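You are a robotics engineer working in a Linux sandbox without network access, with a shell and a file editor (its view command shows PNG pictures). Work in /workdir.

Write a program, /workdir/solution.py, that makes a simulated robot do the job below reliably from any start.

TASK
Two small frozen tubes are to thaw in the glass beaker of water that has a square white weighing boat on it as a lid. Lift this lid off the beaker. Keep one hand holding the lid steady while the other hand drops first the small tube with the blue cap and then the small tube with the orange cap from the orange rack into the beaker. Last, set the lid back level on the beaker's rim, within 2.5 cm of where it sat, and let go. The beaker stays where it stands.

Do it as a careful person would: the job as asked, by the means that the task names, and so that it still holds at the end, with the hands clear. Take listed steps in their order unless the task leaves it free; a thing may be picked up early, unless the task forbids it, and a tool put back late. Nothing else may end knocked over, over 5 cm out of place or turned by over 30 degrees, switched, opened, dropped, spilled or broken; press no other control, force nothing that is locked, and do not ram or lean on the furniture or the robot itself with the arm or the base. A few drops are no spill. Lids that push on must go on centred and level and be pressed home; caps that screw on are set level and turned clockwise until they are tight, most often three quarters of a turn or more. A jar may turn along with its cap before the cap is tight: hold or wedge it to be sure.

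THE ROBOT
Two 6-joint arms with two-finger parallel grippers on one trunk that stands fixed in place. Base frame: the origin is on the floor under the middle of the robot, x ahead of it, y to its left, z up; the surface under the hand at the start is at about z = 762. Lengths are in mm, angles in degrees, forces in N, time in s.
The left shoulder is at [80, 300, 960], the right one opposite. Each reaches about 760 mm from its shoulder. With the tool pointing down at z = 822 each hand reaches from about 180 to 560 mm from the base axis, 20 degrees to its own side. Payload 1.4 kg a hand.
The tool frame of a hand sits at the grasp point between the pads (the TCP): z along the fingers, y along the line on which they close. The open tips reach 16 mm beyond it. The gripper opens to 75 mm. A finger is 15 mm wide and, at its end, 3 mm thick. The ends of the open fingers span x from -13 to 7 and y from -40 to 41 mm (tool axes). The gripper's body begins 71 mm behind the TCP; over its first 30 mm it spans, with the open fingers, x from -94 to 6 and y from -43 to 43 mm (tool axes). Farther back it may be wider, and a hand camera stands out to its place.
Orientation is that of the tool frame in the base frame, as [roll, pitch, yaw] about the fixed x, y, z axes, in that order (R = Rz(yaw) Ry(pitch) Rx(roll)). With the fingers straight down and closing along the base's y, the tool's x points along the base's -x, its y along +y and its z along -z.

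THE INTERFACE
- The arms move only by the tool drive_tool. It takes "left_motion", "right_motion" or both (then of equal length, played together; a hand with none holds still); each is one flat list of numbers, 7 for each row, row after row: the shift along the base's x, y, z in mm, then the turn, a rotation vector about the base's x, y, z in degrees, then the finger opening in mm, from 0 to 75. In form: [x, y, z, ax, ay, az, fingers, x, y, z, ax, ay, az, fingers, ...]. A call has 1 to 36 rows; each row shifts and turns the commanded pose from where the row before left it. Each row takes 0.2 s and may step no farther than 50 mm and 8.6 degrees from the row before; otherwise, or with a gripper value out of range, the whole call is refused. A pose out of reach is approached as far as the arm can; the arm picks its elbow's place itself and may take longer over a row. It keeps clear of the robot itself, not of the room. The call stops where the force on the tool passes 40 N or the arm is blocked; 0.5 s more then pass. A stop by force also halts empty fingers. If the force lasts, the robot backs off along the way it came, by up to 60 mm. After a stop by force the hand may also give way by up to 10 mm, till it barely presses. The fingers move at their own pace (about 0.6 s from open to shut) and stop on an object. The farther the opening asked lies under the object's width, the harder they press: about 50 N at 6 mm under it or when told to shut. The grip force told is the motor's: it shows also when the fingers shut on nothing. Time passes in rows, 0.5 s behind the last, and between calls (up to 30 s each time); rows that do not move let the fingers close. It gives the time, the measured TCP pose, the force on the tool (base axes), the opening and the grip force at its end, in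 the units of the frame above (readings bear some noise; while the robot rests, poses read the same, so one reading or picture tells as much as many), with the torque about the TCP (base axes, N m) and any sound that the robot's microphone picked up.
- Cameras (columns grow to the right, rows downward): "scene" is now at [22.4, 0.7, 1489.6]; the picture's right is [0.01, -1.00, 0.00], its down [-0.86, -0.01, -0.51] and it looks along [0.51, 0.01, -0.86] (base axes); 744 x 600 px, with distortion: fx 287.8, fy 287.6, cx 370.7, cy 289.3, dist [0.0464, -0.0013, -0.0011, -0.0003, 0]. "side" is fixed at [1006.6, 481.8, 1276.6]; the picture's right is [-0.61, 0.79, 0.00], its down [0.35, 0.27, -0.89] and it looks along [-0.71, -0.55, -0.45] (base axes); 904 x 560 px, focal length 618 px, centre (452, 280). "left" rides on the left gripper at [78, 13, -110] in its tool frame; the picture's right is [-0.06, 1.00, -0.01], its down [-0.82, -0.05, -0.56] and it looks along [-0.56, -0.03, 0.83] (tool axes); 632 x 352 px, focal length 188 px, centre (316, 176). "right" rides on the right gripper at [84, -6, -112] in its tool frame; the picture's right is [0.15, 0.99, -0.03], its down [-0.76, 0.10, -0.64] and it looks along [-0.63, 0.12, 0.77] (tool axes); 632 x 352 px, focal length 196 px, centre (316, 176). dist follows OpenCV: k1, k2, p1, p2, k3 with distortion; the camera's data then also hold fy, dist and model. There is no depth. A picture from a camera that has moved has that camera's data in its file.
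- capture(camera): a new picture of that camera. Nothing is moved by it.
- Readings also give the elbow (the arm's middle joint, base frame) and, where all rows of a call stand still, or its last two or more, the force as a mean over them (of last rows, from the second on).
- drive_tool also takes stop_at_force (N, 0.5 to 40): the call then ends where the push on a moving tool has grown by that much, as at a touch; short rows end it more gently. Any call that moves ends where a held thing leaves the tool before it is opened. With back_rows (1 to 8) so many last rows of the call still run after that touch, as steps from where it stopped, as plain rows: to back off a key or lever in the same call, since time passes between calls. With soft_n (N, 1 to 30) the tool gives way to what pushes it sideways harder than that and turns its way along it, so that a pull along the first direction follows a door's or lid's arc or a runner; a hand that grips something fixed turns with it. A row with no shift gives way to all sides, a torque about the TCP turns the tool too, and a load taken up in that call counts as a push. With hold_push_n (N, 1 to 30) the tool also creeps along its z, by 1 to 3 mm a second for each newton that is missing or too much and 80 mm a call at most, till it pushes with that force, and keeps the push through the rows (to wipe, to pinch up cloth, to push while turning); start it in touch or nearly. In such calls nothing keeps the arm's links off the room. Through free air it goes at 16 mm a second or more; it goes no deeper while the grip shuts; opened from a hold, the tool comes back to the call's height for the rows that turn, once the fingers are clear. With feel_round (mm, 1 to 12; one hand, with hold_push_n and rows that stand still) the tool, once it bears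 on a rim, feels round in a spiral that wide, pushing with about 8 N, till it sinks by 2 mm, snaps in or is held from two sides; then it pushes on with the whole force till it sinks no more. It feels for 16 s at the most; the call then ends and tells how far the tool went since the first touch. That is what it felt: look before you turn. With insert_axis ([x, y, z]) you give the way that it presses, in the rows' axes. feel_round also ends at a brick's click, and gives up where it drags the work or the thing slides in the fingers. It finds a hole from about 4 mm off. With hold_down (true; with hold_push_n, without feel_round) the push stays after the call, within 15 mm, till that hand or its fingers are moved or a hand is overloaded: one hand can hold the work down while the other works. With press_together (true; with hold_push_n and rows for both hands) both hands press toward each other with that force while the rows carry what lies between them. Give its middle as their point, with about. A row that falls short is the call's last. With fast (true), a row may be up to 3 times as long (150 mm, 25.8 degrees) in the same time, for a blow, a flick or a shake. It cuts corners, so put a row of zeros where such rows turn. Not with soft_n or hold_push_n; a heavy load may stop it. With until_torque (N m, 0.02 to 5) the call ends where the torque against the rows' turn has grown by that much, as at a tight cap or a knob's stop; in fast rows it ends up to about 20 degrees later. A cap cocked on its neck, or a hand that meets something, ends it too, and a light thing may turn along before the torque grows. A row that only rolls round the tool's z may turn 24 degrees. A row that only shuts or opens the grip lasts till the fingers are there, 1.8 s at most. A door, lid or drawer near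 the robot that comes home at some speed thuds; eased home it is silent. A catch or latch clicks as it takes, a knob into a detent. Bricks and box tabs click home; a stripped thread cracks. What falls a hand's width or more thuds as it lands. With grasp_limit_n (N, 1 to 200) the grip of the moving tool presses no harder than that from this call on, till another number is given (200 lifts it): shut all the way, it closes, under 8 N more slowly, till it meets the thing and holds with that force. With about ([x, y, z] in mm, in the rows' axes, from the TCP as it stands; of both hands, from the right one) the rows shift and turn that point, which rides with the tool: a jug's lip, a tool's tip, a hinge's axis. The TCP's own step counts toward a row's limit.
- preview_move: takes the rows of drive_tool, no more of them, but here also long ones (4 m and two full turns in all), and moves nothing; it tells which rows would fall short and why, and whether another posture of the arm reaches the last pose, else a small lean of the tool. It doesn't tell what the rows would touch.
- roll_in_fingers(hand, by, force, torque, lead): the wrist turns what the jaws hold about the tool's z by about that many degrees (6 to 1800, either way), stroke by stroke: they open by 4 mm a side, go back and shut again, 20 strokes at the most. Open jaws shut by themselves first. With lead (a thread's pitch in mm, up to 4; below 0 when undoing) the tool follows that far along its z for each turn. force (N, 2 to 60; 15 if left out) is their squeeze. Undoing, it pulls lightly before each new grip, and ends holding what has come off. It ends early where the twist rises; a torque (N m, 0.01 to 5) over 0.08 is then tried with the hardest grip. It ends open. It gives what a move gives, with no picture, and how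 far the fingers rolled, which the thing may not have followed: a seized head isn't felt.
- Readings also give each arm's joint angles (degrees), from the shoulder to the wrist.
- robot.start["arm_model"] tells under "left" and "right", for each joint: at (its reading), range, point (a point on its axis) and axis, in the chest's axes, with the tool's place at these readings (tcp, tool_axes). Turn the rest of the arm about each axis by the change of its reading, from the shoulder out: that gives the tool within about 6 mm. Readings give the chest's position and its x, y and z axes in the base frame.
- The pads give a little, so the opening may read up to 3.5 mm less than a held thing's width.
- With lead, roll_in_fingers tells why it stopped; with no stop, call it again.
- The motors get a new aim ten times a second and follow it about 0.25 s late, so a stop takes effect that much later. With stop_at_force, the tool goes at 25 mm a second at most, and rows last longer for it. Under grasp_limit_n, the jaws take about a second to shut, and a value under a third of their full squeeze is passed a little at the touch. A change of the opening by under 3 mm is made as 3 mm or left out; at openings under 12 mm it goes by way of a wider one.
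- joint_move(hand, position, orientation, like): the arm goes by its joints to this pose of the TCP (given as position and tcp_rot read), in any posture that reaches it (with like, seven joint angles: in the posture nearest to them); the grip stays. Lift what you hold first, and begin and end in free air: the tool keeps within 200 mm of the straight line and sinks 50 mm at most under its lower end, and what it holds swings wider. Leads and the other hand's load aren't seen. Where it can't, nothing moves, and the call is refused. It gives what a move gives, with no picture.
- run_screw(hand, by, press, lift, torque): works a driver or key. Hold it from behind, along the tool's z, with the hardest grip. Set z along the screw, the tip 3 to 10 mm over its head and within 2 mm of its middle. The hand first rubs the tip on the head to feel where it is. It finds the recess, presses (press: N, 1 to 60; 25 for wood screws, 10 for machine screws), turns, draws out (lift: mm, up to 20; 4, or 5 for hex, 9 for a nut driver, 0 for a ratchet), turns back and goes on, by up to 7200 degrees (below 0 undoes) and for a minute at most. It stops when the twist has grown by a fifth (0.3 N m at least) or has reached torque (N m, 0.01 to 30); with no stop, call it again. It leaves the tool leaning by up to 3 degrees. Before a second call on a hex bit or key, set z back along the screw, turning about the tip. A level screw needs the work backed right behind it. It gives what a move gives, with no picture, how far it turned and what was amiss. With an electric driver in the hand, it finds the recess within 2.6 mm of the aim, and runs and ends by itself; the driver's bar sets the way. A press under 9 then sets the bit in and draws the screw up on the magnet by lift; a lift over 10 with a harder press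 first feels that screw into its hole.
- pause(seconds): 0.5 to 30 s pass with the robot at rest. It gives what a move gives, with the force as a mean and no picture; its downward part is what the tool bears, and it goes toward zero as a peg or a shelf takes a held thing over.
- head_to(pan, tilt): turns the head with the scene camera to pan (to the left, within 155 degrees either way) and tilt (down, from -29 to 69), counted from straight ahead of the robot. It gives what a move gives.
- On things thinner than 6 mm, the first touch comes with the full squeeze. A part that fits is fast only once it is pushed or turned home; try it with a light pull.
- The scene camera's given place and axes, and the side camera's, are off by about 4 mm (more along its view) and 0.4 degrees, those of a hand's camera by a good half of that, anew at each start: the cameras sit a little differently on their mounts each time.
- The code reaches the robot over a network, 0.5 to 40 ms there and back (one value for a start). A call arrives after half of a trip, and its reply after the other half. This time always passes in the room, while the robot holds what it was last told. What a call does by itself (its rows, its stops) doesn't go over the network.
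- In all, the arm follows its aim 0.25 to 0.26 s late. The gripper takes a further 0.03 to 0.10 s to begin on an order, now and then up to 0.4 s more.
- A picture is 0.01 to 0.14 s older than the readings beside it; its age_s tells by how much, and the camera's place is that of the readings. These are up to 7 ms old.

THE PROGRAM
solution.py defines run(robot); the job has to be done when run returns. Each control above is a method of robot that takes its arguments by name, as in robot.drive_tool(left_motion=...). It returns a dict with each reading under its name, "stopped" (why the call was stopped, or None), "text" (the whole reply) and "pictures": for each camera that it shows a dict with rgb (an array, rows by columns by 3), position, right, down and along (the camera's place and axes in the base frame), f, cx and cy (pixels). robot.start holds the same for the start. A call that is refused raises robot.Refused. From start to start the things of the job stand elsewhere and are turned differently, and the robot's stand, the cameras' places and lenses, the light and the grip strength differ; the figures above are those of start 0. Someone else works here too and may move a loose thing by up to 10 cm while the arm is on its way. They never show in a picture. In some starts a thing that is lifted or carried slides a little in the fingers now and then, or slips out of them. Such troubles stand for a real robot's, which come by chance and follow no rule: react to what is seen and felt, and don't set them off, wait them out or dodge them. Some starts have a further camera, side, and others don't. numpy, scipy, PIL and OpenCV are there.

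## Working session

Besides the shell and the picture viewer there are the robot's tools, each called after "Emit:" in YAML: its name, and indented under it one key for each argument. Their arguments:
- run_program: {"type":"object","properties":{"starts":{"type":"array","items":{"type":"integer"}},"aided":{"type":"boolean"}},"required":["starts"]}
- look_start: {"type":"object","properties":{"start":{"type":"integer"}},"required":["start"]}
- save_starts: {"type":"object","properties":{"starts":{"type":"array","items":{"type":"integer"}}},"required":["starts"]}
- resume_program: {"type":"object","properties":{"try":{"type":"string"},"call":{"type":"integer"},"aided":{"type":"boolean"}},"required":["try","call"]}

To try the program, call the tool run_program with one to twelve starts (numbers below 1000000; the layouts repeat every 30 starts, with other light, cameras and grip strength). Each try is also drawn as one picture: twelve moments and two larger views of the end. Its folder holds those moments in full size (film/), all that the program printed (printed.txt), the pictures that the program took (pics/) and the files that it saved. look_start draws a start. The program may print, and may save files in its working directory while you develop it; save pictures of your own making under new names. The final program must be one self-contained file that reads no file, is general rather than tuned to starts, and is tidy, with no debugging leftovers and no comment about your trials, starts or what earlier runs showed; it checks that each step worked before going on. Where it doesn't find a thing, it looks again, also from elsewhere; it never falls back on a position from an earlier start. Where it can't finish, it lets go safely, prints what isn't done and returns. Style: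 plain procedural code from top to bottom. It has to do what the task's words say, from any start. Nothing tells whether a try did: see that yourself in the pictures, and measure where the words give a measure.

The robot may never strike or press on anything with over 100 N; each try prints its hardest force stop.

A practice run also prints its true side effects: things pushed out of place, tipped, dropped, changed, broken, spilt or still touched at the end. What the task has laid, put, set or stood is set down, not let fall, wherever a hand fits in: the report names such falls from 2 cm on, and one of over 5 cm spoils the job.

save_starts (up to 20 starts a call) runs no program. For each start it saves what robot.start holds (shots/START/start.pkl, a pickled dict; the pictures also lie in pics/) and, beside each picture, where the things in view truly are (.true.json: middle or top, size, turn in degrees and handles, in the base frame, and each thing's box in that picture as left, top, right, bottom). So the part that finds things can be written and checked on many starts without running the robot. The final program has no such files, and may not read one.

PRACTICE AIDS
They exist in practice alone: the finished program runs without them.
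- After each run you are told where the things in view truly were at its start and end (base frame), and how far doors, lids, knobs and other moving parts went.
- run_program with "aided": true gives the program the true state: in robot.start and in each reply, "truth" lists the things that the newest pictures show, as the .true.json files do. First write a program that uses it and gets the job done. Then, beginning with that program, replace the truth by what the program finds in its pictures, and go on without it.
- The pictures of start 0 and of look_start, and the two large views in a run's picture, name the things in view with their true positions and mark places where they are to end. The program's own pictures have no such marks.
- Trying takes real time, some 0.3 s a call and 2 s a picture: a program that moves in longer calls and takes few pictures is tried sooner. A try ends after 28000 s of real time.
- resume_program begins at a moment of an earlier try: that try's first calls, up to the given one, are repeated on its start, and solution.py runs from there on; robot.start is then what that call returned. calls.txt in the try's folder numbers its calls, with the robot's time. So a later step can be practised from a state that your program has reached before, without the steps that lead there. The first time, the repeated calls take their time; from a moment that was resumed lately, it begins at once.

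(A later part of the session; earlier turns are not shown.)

Emit:
run_program:
  starts: [0,1,2,3,5,8,16,18]
  aided: true

```text
start 0: the program ran to its end; ended at 119 s after 78 calls; force stops 0; side effects: none; picture: runs/005_start0/film.png
truly, at the start (base frame, mm): weighing boat middle [518.0, -221.0, 862.0], turned 52.0 degrees; frozen buffer tube middle [640.0, 209.0, 786.0], turned 75.0 degrees; salt beaker middle [518.0, -221.0, 807.0], turned 52.0 degrees; master mix tube middle [643.0, 161.0, 786.0], turned -96.0 degrees; cell suspension tube cap middle [627.0, 372.0, 810.0], turned -71.0 degrees; water blank tube cap middle [636.0, 257.0, 810.0], turned -111.0 degrees; cell suspension tube middle [627.0, 372.0, 786.0], turned -71.0 degrees; library tube cap middle [623.0, 419.0, 810.0], turned -65.0 degrees; water blank tube middle [636.0, 257.0, 786.0], turned -111.0 degrees; frozen buffer tube cap middle [640.0, 209.0, 810.0], turned 75.0 degrees; library tube middle [623.0, 419.0, 786.0], turned -65.0 degrees; dna tube cap middle [618.0, 467.0, 810.0], turned -109.0 degrees; dna tube middle [618.0, 467.0, 786.0], turned -109.0 degrees; sample rack middle [648.0, 410.0, 775.0], turned -84.0 degrees; master mix tube cap middle [643.0, 161.0, 810.0], turned -96.0 degrees; digest tube cap middle [675.0, 376.0, 810.0], turned -107.0 degrees
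truly, at the end (base frame, mm): weighing boat middle [520.0, -219.0, 862.0], turned 52.0 degrees; salt beaker middle [518.0, -221.0, 807.0], turned 53.0 degrees; master mix tube middle [517.0, -220.0, 779.0], turned 7.0 degrees; cell suspension tube cap middle [627.0, 372.0, 810.0], turned -71.0 degrees; library tube cap middle [623.0, 419.0, 810.0], turned -65.0 degrees; dna tube cap middle [618.0, 467.0, 810.0], turned -109.0 degrees; cell suspension tube middle [627.0, 372.0, 786.0], turned -71.0 degrees; water blank tube cap middle [635.0, 257.0, 810.0], turned -112.0 degrees; water blank tube middle [635.0, 257.0, 786.0], turned -112.0 degrees; sample rack middle [648.0, 410.0, 775.0], turned -84.0 degrees; digest tube cap middle [675.0, 376.0, 810.0], turned -107.0 degrees; fresh tube cap middle [670.0, 424.0, 810.0], turned -101.0 degrees; digest tube middle [675.0, 376.0, 786.0], turned -107.0 degrees; primer tube cap middle [682.0, 260.0, 810.0], turned -98.0 degrees; fresh tube middle [670.0, 424.0, 786.0], turned -101.0 degrees
truly, parts that move: small tip box lid turns from 0 (shut) to 115 (open) degrees: -0 at the start, -0 to -0 on the way, -0 at the end

start 1: the program ran to its end; ended at 131 s after 87 calls; force stops 0; side effects: none; picture: runs/005_start1/film.png
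truly, at the start (base frame, mm): weighing boat middle [551.0, -101.0, 855.0], turned 128.0 degrees; frozen buffer tube middle [540.0, 146.0, 778.0], turned 51.0 degrees; salt beaker middle [551.0, -101.0, 800.0], turned 128.0 degrees; master mix tube middle [563.0, 104.0, 778.0], turned -91.0 degrees; library tube cap middle [379.0, 290.0, 803.0], turned -24.0 degrees; fresh tube cap middle [412.0, 326.0, 803.0], turned -60.0 degrees; cell suspension tube cap middle [415.0, 258.0, 803.0], turned -30.0 degrees; digest tube cap middle [447.0, 293.0, 803.0], turned -66.0 degrees; dna tube cap middle [344.0, 323.0, 803.0], turned -68.0 degrees; bead tube cap middle [376.0, 358.0, 803.0], turned -54.0 degrees; library tube middle [379.0, 290.0, 778.0], turned -24.0 degrees; fresh tube middle [412.0, 326.0, 778.0], turned -60.0 degrees; sample rack middle [404.0, 300.0, 768.0], turned -43.0 degrees; cell suspension tube middle [415.0, 258.0, 778.0], turned -30.0 degrees; digest tube middle [447.0, 293.0, 778.0], turned -66.0 degrees; dna tube middle [344.0, 323.0, 778.0], turned -68.0 degrees
truly, at the end (base frame, mm): weighing boat middle [556.0, -100.0, 855.0], turned 128.0 degrees; salt beaker middle [551.0, -99.0, 800.0], turned 126.0 degrees; master mix tube middle [558.0, -96.0, 769.0], turned 148.0 degrees; dna tube cap middle [344.0, 323.0, 803.0], turned -68.0 degrees; bead tube cap middle [376.0, 358.0, 803.0], turned -54.0 degrees; library tube cap middle [379.0, 290.0, 803.0], turned -24.0 degrees; fresh tube cap middle [412.0, 326.0, 803.0], turned -60.0 degrees; dna tube middle [344.0, 323.0, 778.0], turned -68.0 degrees; bead tube middle [376.0, 358.0, 778.0], turned -54.0 degrees; library tube middle [379.0, 290.0, 778.0], turned -24.0 degrees; cell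 suspension tube cap middle [415.0, 258.0, 803.0], turned -30.0 degrees; fresh tube middle [412.0, 326.0, 778.0], turned -60.0 degrees; digest tube cap middle [447.0, 293.0, 803.0], turned -66.0 degrees; sample rack middle [404.0, 300.0, 768.0], turned -43.0 degrees; cell suspension tube middle [415.0, 258.0, 778.0], turned -30.0 degrees; digest tube middle [447.0, 293.0, 778.0], turned -66.0 degrees

start 2: the program ran to its end; ended at 120 s after 78 calls; force stops 0; side effects: none; picture: runs/005_start2/film.png
truly, at the start (base frame, mm): weighing boat middle [488.0, -144.0, 860.0], turned -133.0 degrees; frozen buffer tube middle [612.0, 179.0, 784.0], turned 7.0 degrees; salt beaker middle [488.0, -144.0, 805.0], turned -133.0 degrees; master mix tube middle [601.0, 132.0, 784.0], turned 150.0 degrees; cell suspension tube cap middle [620.0, 351.0, 808.0], turned -78.0 degrees; medium pipette tip middle [624.0, -322.0, 787.0], turned -4.0 degrees; medium pipette tip middle [618.0, -370.0, 787.0], turned -4.0 degrees; cell suspension tube middle [620.0, 351.0, 784.0], turned -78.0 degrees; water blank tube cap middle [624.0, 225.0, 808.0], turned -129.0 degrees; small pipette tip middle [621.0, -203.0, 786.0], turned -37.0 degrees; frozen buffer tube cap middle [612.0, 179.0, 808.0], turned 7.0 degrees; water blank tube middle [624.0, 225.0, 784.0], turned -129.0 degrees; medium pipette tip middle [645.0, -349.0, 787.0], turned -4.0 degrees; medium tip box middle [643.0, -361.0, 782.0], turned -97.0 degrees; medium pipette tip middle [639.0, -397.0, 787.0], turned -4.0 degrees; large pipette tip middle [611.0, -458.0, 798.0], turned -4.0 degrees
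truly, at the end (base frame, mm): weighing boat middle [484.0, -145.0, 860.0], turned -133.0 degrees; salt beaker middle [488.0, -144.0, 805.0], turned -133.0 degrees; master mix tube middle [479.0, -149.0, 783.0], turned 165.0 degrees; master mix tube cap middle [466.0, -148.0, 803.0], turned 165.0 degrees; cell suspension tube cap middle [620.0, 351.0, 808.0], turned -78.0 degrees; library tube cap middle [621.0, 399.0, 808.0], turned -72.0 degrees; medium pipette tip middle [618.0, -370.0, 787.0], turned -4.0 degrees; large pipette tip middle [611.0, -458.0, 798.0], turned -4.0 degrees; medium pipette tip middle [624.0, -322.0, 787.0], turned -4.0 degrees; dna tube cap middle [622.0, 447.0, 808.0], turned -116.0 degrees; large pipette tip middle [609.0, -506.0, 798.0], turned -4.0 degrees; water blank tube cap middle [623.0, 226.0, 808.0], turned -129.0 degrees; medium pipette tip middle [639.0, -397.0, 787.0], turned -4.0 degrees; medium pipette tip middle [645.0, -349.0, 787.0], turned -4.0 degrees; medium tip box middle [643.0, -361.0, 782.0], turned -97.0 degrees; small pipette tip middle [621.0, -203.0, 786.0], turned -37.0 degrees
truly, parts that move: small tip box lid turns from 0 (shut) to 115 (open) degrees: -0 at the start, -0 to -0 on the way, -0 at the end

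start 3: the program ran to its end; ended at 168 s after 101 calls; force stops 1, the hardest at 49 N; side effects: salt beaker tipped; spilled 119 ml or g; salt beaker was pushed out of place; reagent rack was pushed out of place; boat s1 was dropped, not set down; something was spilt; picture: runs/005_start3/film.png
truly, at the start (base frame, mm): weighing boat middle [598.0, -131.0, 866.0], turned 178.0 degrees; frozen buffer tube middle [663.0, 28.0, 789.0], turned 40.0 degrees; salt beaker middle [598.0, -131.0, 811.0], turned 178.0 degrees; master mix tube middle [670.0, -19.0, 789.0], turned -50.0 degrees; cell suspension tube cap middle [622.0, 198.0, 814.0], turned -99.0 degrees; library tube cap middle [640.0, 242.0, 814.0], turned -93.0 degrees; cell suspension tube middle [622.0, 198.0, 789.0], turned -99.0 degrees; library tube middle [640.0, 242.0, 789.0], turned -93.0 degrees; dna tube cap middle [658.0, 286.0, 814.0], turned -137.0 degrees; dna tube middle [658.0, 286.0, 789.0], turned -137.0 degrees; used tip pot middle [656.0, 387.0, 816.0], turned -84.0 degrees; sample rack middle [658.0, 222.0, 779.0], turned -112.0 degrees; small pipette tip middle [670.0, -377.0, 791.0], turned 14.0 degrees; digest tube cap middle [666.0, 179.0, 814.0], turned -135.0 degrees; fresh tube cap middle [685.0, 224.0, 814.0], turned -129.0 degrees; digest tube middle [666.0, 179.0, 789.0], turned -135.0 degrees
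truly, at the end (base frame, mm): weighing boat middle [598.0, -128.0, 776.0], turned 178.0 degrees; frozen buffer tube middle [655.0, 59.0, 775.0], turned -114.0 degrees; salt beaker middle [671.0, 60.0, 799.0], turned -113.0 degrees; master mix tube middle [733.0, -17.0, 789.0], turned -83.0 degrees; cell suspension tube cap middle [622.0, 198.0, 814.0], turned -99.0 degrees; library tube cap middle [640.0, 242.0, 814.0], turned -93.0 degrees; used tip pot middle [656.0, 387.0, 816.0], turned -84.0 degrees; dna tube cap middle [658.0, 286.0, 814.0], turned -137.0 degrees; cell suspension tube middle [622.0, 198.0, 789.0], turned -99.0 degrees; library tube middle [640.0, 242.0, 789.0], turned -93.0 degrees; dna tube middle [658.0, 286.0, 789.0], turned -137.0 degrees; small pipette tip middle [670.0, -377.0, 791.0], turned 14.0 degrees
truly, parts that move: small tip box lid turns from 0 (shut) to 115 (open) degrees: -0 at the start, -0 to -0 on the way, -0 at the end

start 5: the program ran to its end; ended at 117 s after 78 calls; force stops 0; side effects: none; picture: runs/005_start5/film.png
truly, at the start (base frame, mm): weighing boat middle [516.0, 78.0, 853.0], turned -123.0 degrees; frozen buffer tube middle [456.0, 242.0, 776.0], turned -91.0 degrees; salt beaker middle [516.0, 78.0, 798.0], turned -123.0 degrees; master mix tube middle [479.0, 200.0, 776.0], turned 1.0 degrees; cell suspension tube cap middle [329.0, 370.0, 801.0], turned -82.0 degrees; water blank tube cap middle [433.0, 284.0, 801.0], turned -86.0 degrees; frozen buffer tube cap middle [456.0, 242.0, 801.0], turned -91.0 degrees; digest tube cap middle [377.0, 366.0, 801.0], turned -118.0 degrees; master mix tube cap middle [479.0, 200.0, 801.0], turned 1.0 degrees; cell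 suspension tube middle [329.0, 370.0, 776.0], turned -82.0 degrees; water blank tube middle [433.0, 284.0, 776.0], turned -86.0 degrees; library tube cap middle [333.0, 418.0, 801.0], turned -76.0 degrees; digest tube middle [377.0, 366.0, 776.0], turned -118.0 degrees; primer tube cap middle [475.0, 307.0, 801.0], turned -72.0 degrees; light balance tube cap middle [498.0, 265.0, 801.0], turned -78.0 degrees; fresh tube cap middle [381.0, 414.0, 801.0], turned -112.0 degrees
truly, at the end (base frame, mm): weighing boat middle [515.0, 78.0, 853.0], turned -122.0 degrees; salt beaker middle [516.0, 78.0, 798.0], turned -123.0 degrees; master mix tube middle [526.0, 76.0, 762.0], turned -28.0 degrees; cell suspension tube cap middle [329.0, 370.0, 801.0], turned -82.0 degrees; library tube cap middle [333.0, 418.0, 801.0], turned -76.0 degrees; digest tube cap middle [377.0, 366.0, 801.0], turned -118.0 degrees; fresh tube cap middle [381.0, 414.0, 801.0], turned -112.0 degrees; cell suspension tube middle [329.0, 370.0, 776.0], turned -82.0 degrees; dna tube cap middle [337.0, 466.0, 801.0], turned -120.0 degrees; library tube middle [333.0, 418.0, 776.0], turned -76.0 degrees; digest tube middle [377.0, 366.0, 776.0], turned -118.0 degrees; bead tube cap middle [385.0, 462.0, 801.0], turned -106.0 degrees; sample rack middle [356.0, 404.0, 766.0], turned -95.0 degrees; water blank tube cap middle [432.0, 288.0, 801.0], turned -86.0 degrees; fresh tube middle [381.0, 414.0, 776.0], turned -112.0 degrees; dna tube middle [337.0, 466.0, 776.0], turned -120.0 degrees
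truly, parts that move: small tip box lid turns from 0 (shut) to 115 (open) degrees: -0 at the start, -0 to -0 on the way, -0 at the end

start 8: the program ran to its end; ended at 135 s after 88 calls; force stops 0; side effects: none; picture: runs/005_start8/film.png
truly, at the start (base frame, mm): weighing boat middle [674.0, -3.0, 853.0], turned 74.0 degrees; frozen buffer tube middle [561.0, 302.0, 777.0], turned -134.0 degrees; salt beaker middle [674.0, -3.0, 798.0], turned 74.0 degrees; master mix tube middle [591.0, 264.0, 777.0], turned 171.0 degrees; cell suspension tube cap middle [441.0, 403.0, 801.0], turned -25.0 degrees; library tube cap middle [403.0, 433.0, 801.0], turned -19.0 degrees; water blank tube cap middle [531.0, 339.0, 801.0], turned -76.0 degrees; dna tube cap middle [365.0, 462.0, 801.0], turned -63.0 degrees; cell suspension tube middle [441.0, 403.0, 777.0], turned -25.0 degrees; frozen buffer tube cap middle [561.0, 302.0, 801.0], turned -134.0 degrees; library tube middle [403.0, 433.0, 777.0], turned -19.0 degrees; water blank tube middle [531.0, 339.0, 777.0], turned -76.0 degrees; dna tube middle [365.0, 462.0, 777.0], turned -63.0 degrees; master mix tube cap middle [591.0, 264.0, 801.0], turned 171.0 degrees; digest tube cap middle [471.0, 441.0, 801.0], turned -61.0 degrees; fresh tube cap middle [433.0, 471.0, 801.0], turned -55.0 degrees
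truly, at the end (base frame, mm): weighing boat middle [677.0, -5.0, 853.0], turned 74.0 degrees; salt beaker middle [674.0, -3.0, 798.0], turned 74.0 degrees; master mix tube middle [681.0, -8.0, 768.0], turned 147.0 degrees; dna tube cap middle [365.0, 462.0, 801.0], turned -63.0 degrees; library tube cap middle [403.0, 433.0, 801.0], turned -19.0 degrees; cell suspension tube cap middle [441.0, 403.0, 801.0], turned -25.0 degrees; dna tube middle [365.0, 462.0, 777.0], turned -63.0 degrees; library tube middle [403.0, 433.0, 777.0], turned -19.0 degrees; bead tube cap middle [395.0, 500.0, 801.0], turned -49.0 degrees; fresh tube cap middle [433.0, 471.0, 801.0], turned -55.0 degrees; used tip pot middle [246.0, 526.0, 803.0], turned -41.0 degrees; cell suspension tube middle [441.0, 403.0, 777.0], turned -25.0 degrees; digest tube cap middle [471.0, 441.0, 801.0], turned -61.0 degrees; sample rack middle [427.0, 444.0, 766.0], turned -38.0 degrees; bead tube middle [395.0, 500.0, 777.0], turned -49.0 degrees; fresh tube middle [433.0, 471.0, 777.0], turned -55.0 degrees
truly, parts that move: small tip box lid turns from 0 (shut) to 115 (open) degrees: -0 at the start, -0 to -0 on the way, -0 at the end; mini spinner power switch turns from 0 (shut) to 22 (open) degrees: 22 at the start, 22 to 22 on the way, 22 at the end; medium tip box lid turns from 0 (shut) to 115 (open) degrees: 105.1 at the start, 105.1 to 105.1 on the way, 105.1 at the end; block heater heat dial turns from 0 (shut) to 240 (open) degrees: 0 at the start, 0 to 0 on the way, 0 at the end; block heater power switch turns from 0 (shut) to 22 (open) degrees: -0 at the start, -0 to -0 on the way, -0 at the end

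start 16: the program ran to its end; ended at 117 s after 78 calls; force stops 0; side effects: none; picture: runs/005_start16/film.png
truly, at the start (base frame, mm): weighing boat middle [475.0, -22.0, 859.0], turned 61.0 degrees; frozen buffer tube middle [637.0, 53.0, 783.0], turned -166.0 degrees; salt beaker middle [475.0, -22.0, 804.0], turned 61.0 degrees; master mix tube middle [593.0, 34.0, 783.0], turned -73.0 degrees; small tip box lid middle [432.0, -317.0, 818.0], turned to -0.0 degrees (shut 0.0, open 115.0); small pipette tip middle [406.0, -311.0, 785.0], turned -44.0 degrees; small pipette tip middle [408.0, -345.0, 785.0], turned -44.0 degrees; small pipette tip middle [440.0, -309.0, 785.0], turned -44.0 degrees; small pipette tip middle [438.0, -275.0, 785.0], turned -44.0 degrees; small tip box middle [432.0, -318.0, 780.0], turned -132.0 degrees; small pipette tip middle [442.0, -343.0, 785.0], turned -44.0 degrees; small pipette tip middle [474.0, -307.0, 785.0], turned -44.0 degrees; medium pipette tip middle [349.0, -373.0, 786.0], turned -44.0 degrees; medium pipette tip middle [382.0, -408.0, 786.0], turned -44.0 degrees; medium pipette tip middle [348.0, -407.0, 786.0], turned -44.0 degrees; medium pipette tip middle [314.0, -406.0, 786.0], turned -44.0 degrees
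truly, at the end (base frame, mm): weighing boat middle [474.0, -24.0, 859.0], turned 61.0 degrees; salt beaker middle [475.0, -22.0, 804.0], turned 61.0 degrees; master mix tube middle [481.0, -20.0, 769.0], turned 26.0 degrees; medium tip box lid middle [387.0, -467.0, 841.0], turned to 105.1 degrees (shut 0.0, open 115.0); medium pipette tip middle [314.0, -406.0, 786.0], turned -44.0 degrees; medium pipette tip middle [349.0, -373.0, 786.0], turned -44.0 degrees; medium pipette tip middle [348.0, -407.0, 786.0], turned -44.0 degrees; medium pipette tip middle [313.0, -440.0, 786.0], turned -44.0 degrees; large pipette tip middle [252.0, -470.0, 797.0], turned -44.0 degrees; small tip box lid middle [432.0, -317.0, 818.0], turned to -0.0 degrees (shut 0.0, open 115.0); medium pipette tip middle [347.0, -441.0, 786.0], turned -44.0 degrees; medium pipette tip middle [382.0, -408.0, 786.0], turned -44.0 degrees; medium tip box middle [339.0, -415.0, 781.0], turned -137.0 degrees; large pipette tip middle [287.0, -503.0, 797.0], turned -44.0 degrees; large tip box lid middle [297.0, -561.0, 863.0], turned to 105.2 degrees (shut 0.0, open 115.0); large pipette tip middle [253.0, -504.0, 797.0], turned -44.0 degrees
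truly, parts that move: small tip box lid turns from 0 (shut) to 115 (open) degrees: -0 at the start, -0 to -0 on the way, -0 at the end; medium tip box lid turns from 0 (shut) to 115 (open) degrees: 105.1 at the start, 105.1 to 105.1 on the way, 105.1 at the end; block heater heat dial turns from 0 (shut) to 240 (open) degrees: 0 at the start, 0 to 0 on the way, 0 at the end; block heater power switch turns from 0 (shut) to 22 (open) degrees: -0 at the start, -0 to -0 on the way, -0 at the end; large tip box lid turns from 0 (shut) to 115 (open) degrees: 105.2 at the start, 105.2 to 105.2 on the way, 105.2 at the end

start 18: the program ran to its end; ended at 137 s after 88 calls; force stops 0; side effects: none; picture: runs/005_start18/film.png
truly, at the start (base frame, mm): weighing boat middle [639.0, -177.0, 864.0], turned 57.0 degrees; frozen buffer tube middle [591.0, 158.0, 788.0], turned 174.0 degrees; salt beaker middle [639.0, -177.0, 809.0], turned 57.0 degrees; master mix tube middle [630.0, 130.0, 788.0], turned -162.0 degrees; library tube cap middle [413.0, 305.0, 813.0], turned -16.0 degrees; dna tube cap middle [374.0, 333.0, 813.0], turned -60.0 degrees; cell suspension tube cap middle [453.0, 278.0, 813.0], turned -22.0 degrees; fresh tube cap middle [441.0, 345.0, 813.0], turned -52.0 degrees; library tube middle [413.0, 305.0, 788.0], turned -16.0 degrees; bead tube cap middle [402.0, 372.0, 813.0], turned -46.0 degrees; dna tube middle [374.0, 333.0, 788.0], turned -60.0 degrees; digest tube cap middle [480.0, 317.0, 813.0], turned -58.0 degrees; sample rack middle [437.0, 318.0, 777.0], turned -35.0 degrees; cell suspension tube middle [453.0, 278.0, 788.0], turned -22.0 degrees; fresh tube middle [441.0, 345.0, 788.0], turned -52.0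 degrees; bead tube middle [402.0, 372.0, 788.0], turned -46.0 degrees
truly, at the end (base frame, mm): weighing boat middle [643.0, -175.0, 864.0], turned 57.0 degrees; salt beaker middle [639.0, -176.0, 809.0], turned 57.0 degrees; master mix tube middle [647.0, -165.0, 774.0], turned -104.0 degrees; dna tube cap middle [374.0, 333.0, 813.0], turned -60.0 degrees; bead tube cap middle [402.0, 372.0, 813.0], turned -46.0 degrees; library tube cap middle [413.0, 305.0, 813.0], turned -16.0 degrees; dna tube middle [374.0, 333.0, 788.0], turned -60.0 degrees; used tip pot middle [322.0, 478.0, 815.0], turned -38.0 degrees; fresh tube cap middle [441.0, 345.0, 813.0], turned -52.0 degrees; bead tube middle [402.0, 372.0, 788.0], turned -46.0 degrees; library tube middle [413.0, 305.0, 788.0], turned -16.0 degrees; cell suspension tube cap middle [453.0, 278.0, 813.0], turned -22.0 degrees; fresh tube middle [441.0, 345.0, 788.0], turned -52.0 degrees; digest tube cap middle [480.0, 317.0, 813.0], turned -58.0 degrees; sample rack middle [437.0, 318.0, 777.0], turned -35.0 degrees; cell suspension tube middle [453.0, 278.0, 788.0], turned -22.0 degrees
truly, parts that move: small tip box lid turns from 0 (shut) to 115 (open) degrees: -0 at the start, -0 to -0 on the way, -0 at the end
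```

```bash
cd /workdir && ls && cat src/a_geometry.py src/b_vision.py
```

```text
an1.py
an2.py
an3.py
an4.py
build.sh
clean.py
exp1.py
exp2.py
exp_head.py
kin.py
lib_dev.py
pics
runs
shots
show.py
sol_v.py
solution.py
src
start0
t_scene.py
tr.py
v
vis.py
"""Lift the lid off the beaker, drop the blue and the orange tube in, and put the lid back.

The head camera finds the things roughly. Each hand then measures its own target by fitting the
thing's outline to the pictures of its camera, which also tells how the hand is truly turned.
Lengths are in mm. A pose is a pair (position, rotation matrix) in the base frame.
"""
import itertools

import cv2
import numpy as np
from scipy import ndimage
from scipy.spatial.transform import Rotation

LID_HAND, TUBE_HAND = "right", "left"
UP = np.array([0.0, 0.0, 1.0])
BENCH_Z = 762.0                      # rough; the cameras measure the true heights
JOINTS = [0, 1, 3, 4, 5, 6]          # the joint readings that move

# The lid's frame is at the middle of its rim, the rack's on its top face, the beaker's at its mouth.
LID_HALF, LID_CORNER, LID_DEPTH, LID_FOOT = 40.0, 11.5, 20.0, 30.0
LID_SLOPE = 22.0
BEAKER_RADIUS, BEAKER_HEIGHT = 34.0, 90.0
WATER_RADIUS, WATER_FOOT, WATER_TOP = 31.5, -86.0, -48.0
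RACK_HALF = np.array([76.0, 40.0, 13.0])
RACK_SLOTS = np.array([(x, y, 0.0) for y in (-24, 0, 24) for x in range(-60, 61, 24)])
HOLE_RADIUS, CAP_RADIUS = 6.0, 6.5
CAP_OVER_RACK, CAP_OVER_FOOT = 22.0, 44.0


class Unfinished(Exception):
    """A step of the job could not be done."""


# ---------------------------------------------------------------- geometry

def unit(vector):
    return vector / np.maximum(np.linalg.norm(vector, axis=-1, keepdims=True), 1e-9)


def flat(vector):
    return np.asarray(vector) * [1.0, 1.0, 0.0]


def turn(degrees):
    """Rotation matrix of a rotation vector."""
    return cv2.Rodrigues(np.radians(np.asarray(degrees, float)))[0]


def turn_of(matrix):
    return Rotation.from_matrix(matrix).as_rotvec(degrees=True)


def yaw(degrees):
    return turn(UP * degrees)


def heading_of(vector):
    return np.degrees(np.arctan2(vector[1], vector[0]))


def tilt_of(matrix):
    return np.degrees(np.arccos(np.clip(matrix[2, 2], -1, 1)))


def placed(pose, points):
    return np.asarray(points, float) @ pose[1].T + pose[0]


def shifted(pose, shift):
    return pose[0] + shift, pose[1]


def circle(count):
    angles = np.arange(count) * 2 * np.pi / count
    return np.stack([np.cos(angles), np.sin(angles), np.zeros(count)], axis=1)


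def tool_turn(heading, pitch):
    """Fingers down, then pitched forward along the heading, closing level."""
    return yaw(heading) @ turn([0, -pitch, 0]) @ np.diag([-1.0, 1.0, -1.0])


def gripper_parts(opening):
    """Corner points of the gripper's convex parts, in the tool frame."""
    sections = [(16, -3, 5, 3), (-10, -14, 7, 9), (-45, -40, 7, 19), (-71, -90, 7, 32)]
    parts = [np.array(list(itertools.product((-94, 6), (-50, 50), (-71, -100))), float)]
    for side in (-1, 1):
        rings = [[(x, side * (opening / 2 + y), z) for x in (back, front) for y in (0, thick)]
                 for z, back, front, thick in sections]
        parts += [np.array(near + far, float) for near, far in zip(rings, rings[1:])]
    return parts


# ---------------------------------------------------------------- cameras

def make_view(picture):
    """Camera data with the picture balanced so that white things are near (1, 1, 1)."""
    rgb = picture["rgb"].astype(np.float32)
    pixels = rgb[::2, ::2].reshape(-1, 3)
    top = pixels.max(axis=1)
    greys = pixels[(pixels.min(axis=1) > 0.7 * top) & (top > 70) & (top < 245)]
    if len(greys) > 200:
        rgb *= greys.mean() / greys.mean(axis=0)
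    rgb /= max(np.percentile(rgb.min(axis=2), 98), 90.0)
    return {"rgb": rgb, "position": np.array(picture["position"], float),
            "axes": np.array([picture["right"], picture["down"], picture["along"]], float),
            "focal": np.array([picture["f"], picture.get("fy", picture["f"])]),
            "centre": np.array([picture["cx"], picture["cy"]]) - 0.5,
            "dist": picture.get("dist"), "hidden": np.zeros(rgb.shape[:2], np.uint8), "tool": None}


def twisted(view, twist):
    """The view of a hand that is turned by this rotation vector (tool axes) about its TCP."""
    if view["tool"] is None:
        return view
    tcp, axes = view["tool"]
    rotation = turn(axes @ twist)
    return dict(view, position=tcp + rotation @ (view["position"] - tcp),
                axes=view["axes"] @ rotation.T, tool=(tcp, rotation @ axes))


def project(view, points):
    local = (points - view["position"]) @ view["axes"].T
    depth = np.maximum(local[..., 2], 1.0)
    x, y = local[..., 0] / depth, local[..., 1] / depth
    if view["dist"] is not None:
        k1, k2, p1, p2, k3 = view["dist"]
        r2 = np.minimum(x * x + y * y, 2.5)
        gain = 1 + r2 * (k1 + r2 * (k2 + r2 * k3))
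        x, y = (x * gain + 2 * p1 * x * y + p2 * (r2 + 2 * x * x),
                y * gain + p1 * (r2 + 2 * y * y) + 2 * p2 * x * y)
    return np.stack([x, y], axis=-1) * view["focal"] + view["centre"]


def sample(image, pixels):
    if image.ndim == 3:
        return np.stack([sample(image[..., k], pixels) for k in range(3)], axis=-1)
    return ndimage.map_coordinates(image, [pixels[..., 1], pixels[..., 0]], order=1, mode="nearest")


def in_sight(view, pixels):
    return ndimage.map_coordinates(view["hidden"], [pixels[..., 1], pixels[..., 0]], order=0, cval=1) == 0


def hull_mask(view, points):
    mask = np.zeros(view["hidden"].shape, np.uint8)
    pixels = np.round(np.clip(project(view, points), -3000, 3000) * 8).astype(np.int32)
    return cv2.fillConvexPoly(mask, cv2.convexHull(pixels), 1, shift=3)


def plane_grid(centre, radius, step):
    ticks = np.arange(-radius, radius + step / 2, step)
    x, y = np.meshgrid(ticks, ticks)
    return np.stack([x, y, 0 * x], axis=-1) + centre


def whiteness(rgb):
    return np.minimum(rgb.min(axis=-1), 1.15) ** 2


def paleness(rgb):
    return np.minimum(rgb.min(axis=-1), 0.8)


def orangeness(rgb):
    red, green, blue = np.moveaxis(rgb, -1, 0)
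    chroma = np.maximum(red - blue, 0)
    hue = (green - blue) / (chroma + 0.02)
    return chroma * np.clip((0.36 - np.abs(hue - 0.42)) / 0.12, 0, 1)


def blueness(rgb):
    return np.maximum(rgb[..., 2] - rgb[..., 0], 0) * (rgb[..., 1] > rgb[..., 0])


# ---------------------------------------------------------------- outlines of the things
# Each gives, in the thing's frame and as seen from eye, points on its edges, the edges' directions
# and the directions from bright to dark. pixel is the size of a pixel at the thing.

def lid_outline(eye, pixel):
    straight = LID_HALF - LID_CORNER
    arc = circle(16)[1:4]
    side = np.vstack([[(LID_HALF, y, 0) for y in np.linspace(-straight, straight, 13)],
                      arc * LID_CORNER + [straight, straight, 0]])
    facing = np.vstack([[(1, 0, 0)] * 13, arc])
    points = np.vstack([side @ yaw(angle).T for angle in (0, 90, 180, 270)])
    outward = np.vstack([facing @ yaw(angle).T for angle in (0, 90, 180, 270)])
    along = np.cross(UP, outward)
    # Where only a sliver of the outer wall shows, it blurs into the rim's edge.
    wall = (LID_FOOT - LID_HALF) * outward - LID_DEPTH * UP
    shown = (wall * unit(np.cross(along, eye - points))).sum(axis=1) / pixel
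    return points + wall * np.where(shown > 0, np.clip(0.4 - 0.1 * shown, 0, 1), 0)[:, None], along, outward


def box_outline(eye, pixel):
    axes, middle = np.eye(3), -RACK_HALF[2] * UP
    edges = []
    for k, a, b in itertools.product(range(3), (-1, 1), (-1, 1)):
        first, second = a * axes[k - 1], b * axes[k - 2]
        if ((eye - middle) @ first > RACK_HALF[k - 1]) != ((eye - middle) @ second > RACK_HALF[k - 2]):
            edges += [(middle + (first + second) * RACK_HALF + t * axes[k], axes[k], first + second)
                      for t in np.arange(3 - RACK_HALF[k], RACK_HALF[k] - 2, 4)]
    return np.swapaxes(edges, 0, 1)


def rack_outline(eye, pixel):
    holes = [(slot + HOLE_RADIUS * out, np.cross(UP, out), -out) for slot in RACK_SLOTS for out in circle(6)]
    return np.concatenate([box_outline(eye, pixel), np.swapaxes(holes, 0, 1)], axis=1)


def beaker_outline(eye, pixel):
    """The glass hardly shows, so this is the outline of its pale filling."""
    outward = circle(48)
    near = outward @ eye > WATER_RADIUS
    points = WATER_RADIUS * outward + np.outer(np.where(near, WATER_FOOT, WATER_TOP), UP)
    return points, np.cross(UP, outward), outward


LID = {"shade": whiteness, "coarse": lid_outline, "fine": lid_outline, "period": 90, "enough": 0.62}
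RACK = {"shade": orangeness, "coarse": box_outline, "fine": rack_outline, "period": 180, "enough": 0.45}
BEAKER = {"shade": paleness, "coarse": beaker_outline, "fine": beaker_outline, "period": 1, "enough": 0.55}


# ---------------------------------------------------------------- finding the things

def outline_in(view, outline, pose):
    eye = (view["position"] - pose[0]) @ pose[1]
    return outline(eye, np.linalg.norm(eye) / view["focal"][0])


def trace_edges(view, shade, outline, pose, reach):
    """Looks across each visible point of the outline for a step from bright to dark."""
    points, along, outward = outline_in(view, outline, pose)
    pixels = project(view, placed(pose, points))
    normals = unit(project(view, placed(pose, points + 0.5 * along)) - pixels)[:, ::-1] * [1, -1]
    outside = project(view, placed(pose, points + 0.5 * outward)) - pixels
    normals *= np.sign((normals * outside).sum(axis=1))[:, None]
    keep = in_sight(view, pixels + 2 * normals) & in_sight(view, pixels - 2 * normals)
    points, pixels, normals = points[keep], pixels[keep], normals[keep]
    steps = np.arange(-reach - 1, reach + 1.1, 0.5)
    profiles = sample(shade, pixels[:, None] + normals[:, None] * steps[:, None])
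    drops, steps = profiles[:, :-4] - profiles[:, 4:], steps[2:-2]
    best = np.clip(np.argmax(drops * (1 - 0.4 * (steps / reach) ** 2), axis=1), 1, len(steps) - 2)
    before, peak, after = (drops[np.arange(len(best)), best + k] for k in (-1, 0, 1))
    offsets = steps[best] + np.clip((before - after) / np.minimum(before - 2 * peak + after, -1e-6) / 4, -0.5, 0.5)
    return points, pixels + normals * offsets[:, None], normals, peak, offsets


def fit_thing(view, shade, thing, guess, leeway, twist_cov):
    """Fits the thing's pose and the hand's twist to the picture.

    leeway holds how far the guess may be off: x, y, z in mm, then turns about them in degrees.
    """
    prior = np.zeros((9, 9))
    prior[:6, :6] = np.diag(1 / np.square(np.array(leeway, float)))
    prior[6:, 6:] = np.linalg.inv(twist_cov)

    def state(x):
        return twisted(view, x[6:]), (guess[0] + x[:3], turn(x[3:6]) @ guess[1])

    def pixels_of(x, points):
        seen_from, pose = state(x)
        return project(seen_from, placed(pose, points))

    x = np.zeros(9)
    per_mm = view["focal"][0] / np.linalg.norm(view["position"] - guess[0])
    for span in (12, 9, 6, 4, 3, 2, 2, 2):
        reach = max(2.0, round(span * per_mm))
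        seen_from, pose = state(x)
        outline = thing["fine" if span < 4 and per_mm > 0.55 else "coarse"]
        points, found, normals, contrast, offsets = trace_edges(seen_from, shade, outline, pose, reach)
        if len(points) < 16:
            return None
        strong = max(np.percentile(contrast, 75), 0.12)
        trust = np.clip(1.5 * contrast / strong, 0, 1) ** 2 * 300 / len(points) / reach ** 2
        for _ in range(4):
            pixels = pixels_of(x, points)
            misses = ((pixels - found) * normals).sum(axis=1)
            slopes = np.array([((pixels_of(x + d, points) - pixels) * normals).sum(axis=1) / 0.02
                               for d in 0.02 * np.eye(9)])
            weighted = slopes * trust / (1 + (3 * misses / reach) ** 2)
            information = weighted @ slopes.T + prior
            x = x - np.linalg.solve(information, weighted @ misses + prior @ x)
    score = np.mean((np.abs(offsets) < 1.2) & (contrast > 0.25 * strong)) - 0.005 * x @ prior @ x
    return {"pose": state(x)[1], "twist": x[6:], "twist_cov": np.linalg.inv(information)[6:, 6:], "score": score}


def rough_places(view, shade, thing, centre, radius):
    """Upright poses around centre at which the picture is bright inside the outline and dark outside."""
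    step, half = 3.0, 45
    grid = plane_grid(centre, radius + 90, step)
    pixels = project(view, grid)
    top_view = sample(shade, pixels) * in_sight(view, pixels)
    angles, scores = np.arange(0, thing["period"], 7.5), []
    for angle in angles:
        pose = centre, yaw(angle)
        rays = placed(pose, outline_in(view, thing["coarse"], pose)[0]) - view["position"]
        on_plane = view["position"] - centre + rays * (centre[2] - view["position"][2]) / rays[:, 2:]
        corners = cv2.convexHull(np.round(on_plane[:, :2] / step + half).astype(np.int32))
        shape = cv2.fillConvexPoly(np.zeros((2 * half + 1,) * 2, np.float32), corners, 1.0)
        inside = cv2.erode(shape, np.ones((3, 3)))
        around = cv2.dilate(shape, cv2.getStructuringElement(cv2.MORPH_ELLIPSE, (9, 9))) - shape
        scores.append(cv2.filter2D(top_view, -1, inside / inside.sum() - around / around.sum()))
    best = np.max(scores, axis=0) * (np.linalg.norm(grid - centre, axis=2) <= radius)
    places = []
    for _ in range(4):
        cell = np.unravel_index(best.argmax(), best.shape)
        if best[cell] > 0.12:
            places.append((best[cell], (grid[cell], yaw(angles[np.argmax(scores, axis=0)[cell]]))))
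        best[np.linalg.norm(grid - grid[cell], axis=2) < 30] = 0
    return places


def search(view, thing, centre, radius, twist_cov, height_leeway=8.0):
    """The best fit of an upright thing within radius of centre, or None."""
    shade = thing["shade"](view["rgb"])
    fits = []
    for contrast, guess in rough_places(view, shade, thing, centre, radius):
        fit = fit_thing(view, shade, thing, guess, (25, 25, height_leeway, 0.5, 0.5, 15), twist_cov)
        if fit and fit["score"] > thing["enough"]:
            fits.append((fit["score"] + contrast, fit))
    return max(fits, key=lambda entry: entry[0])[1] if fits else None
```

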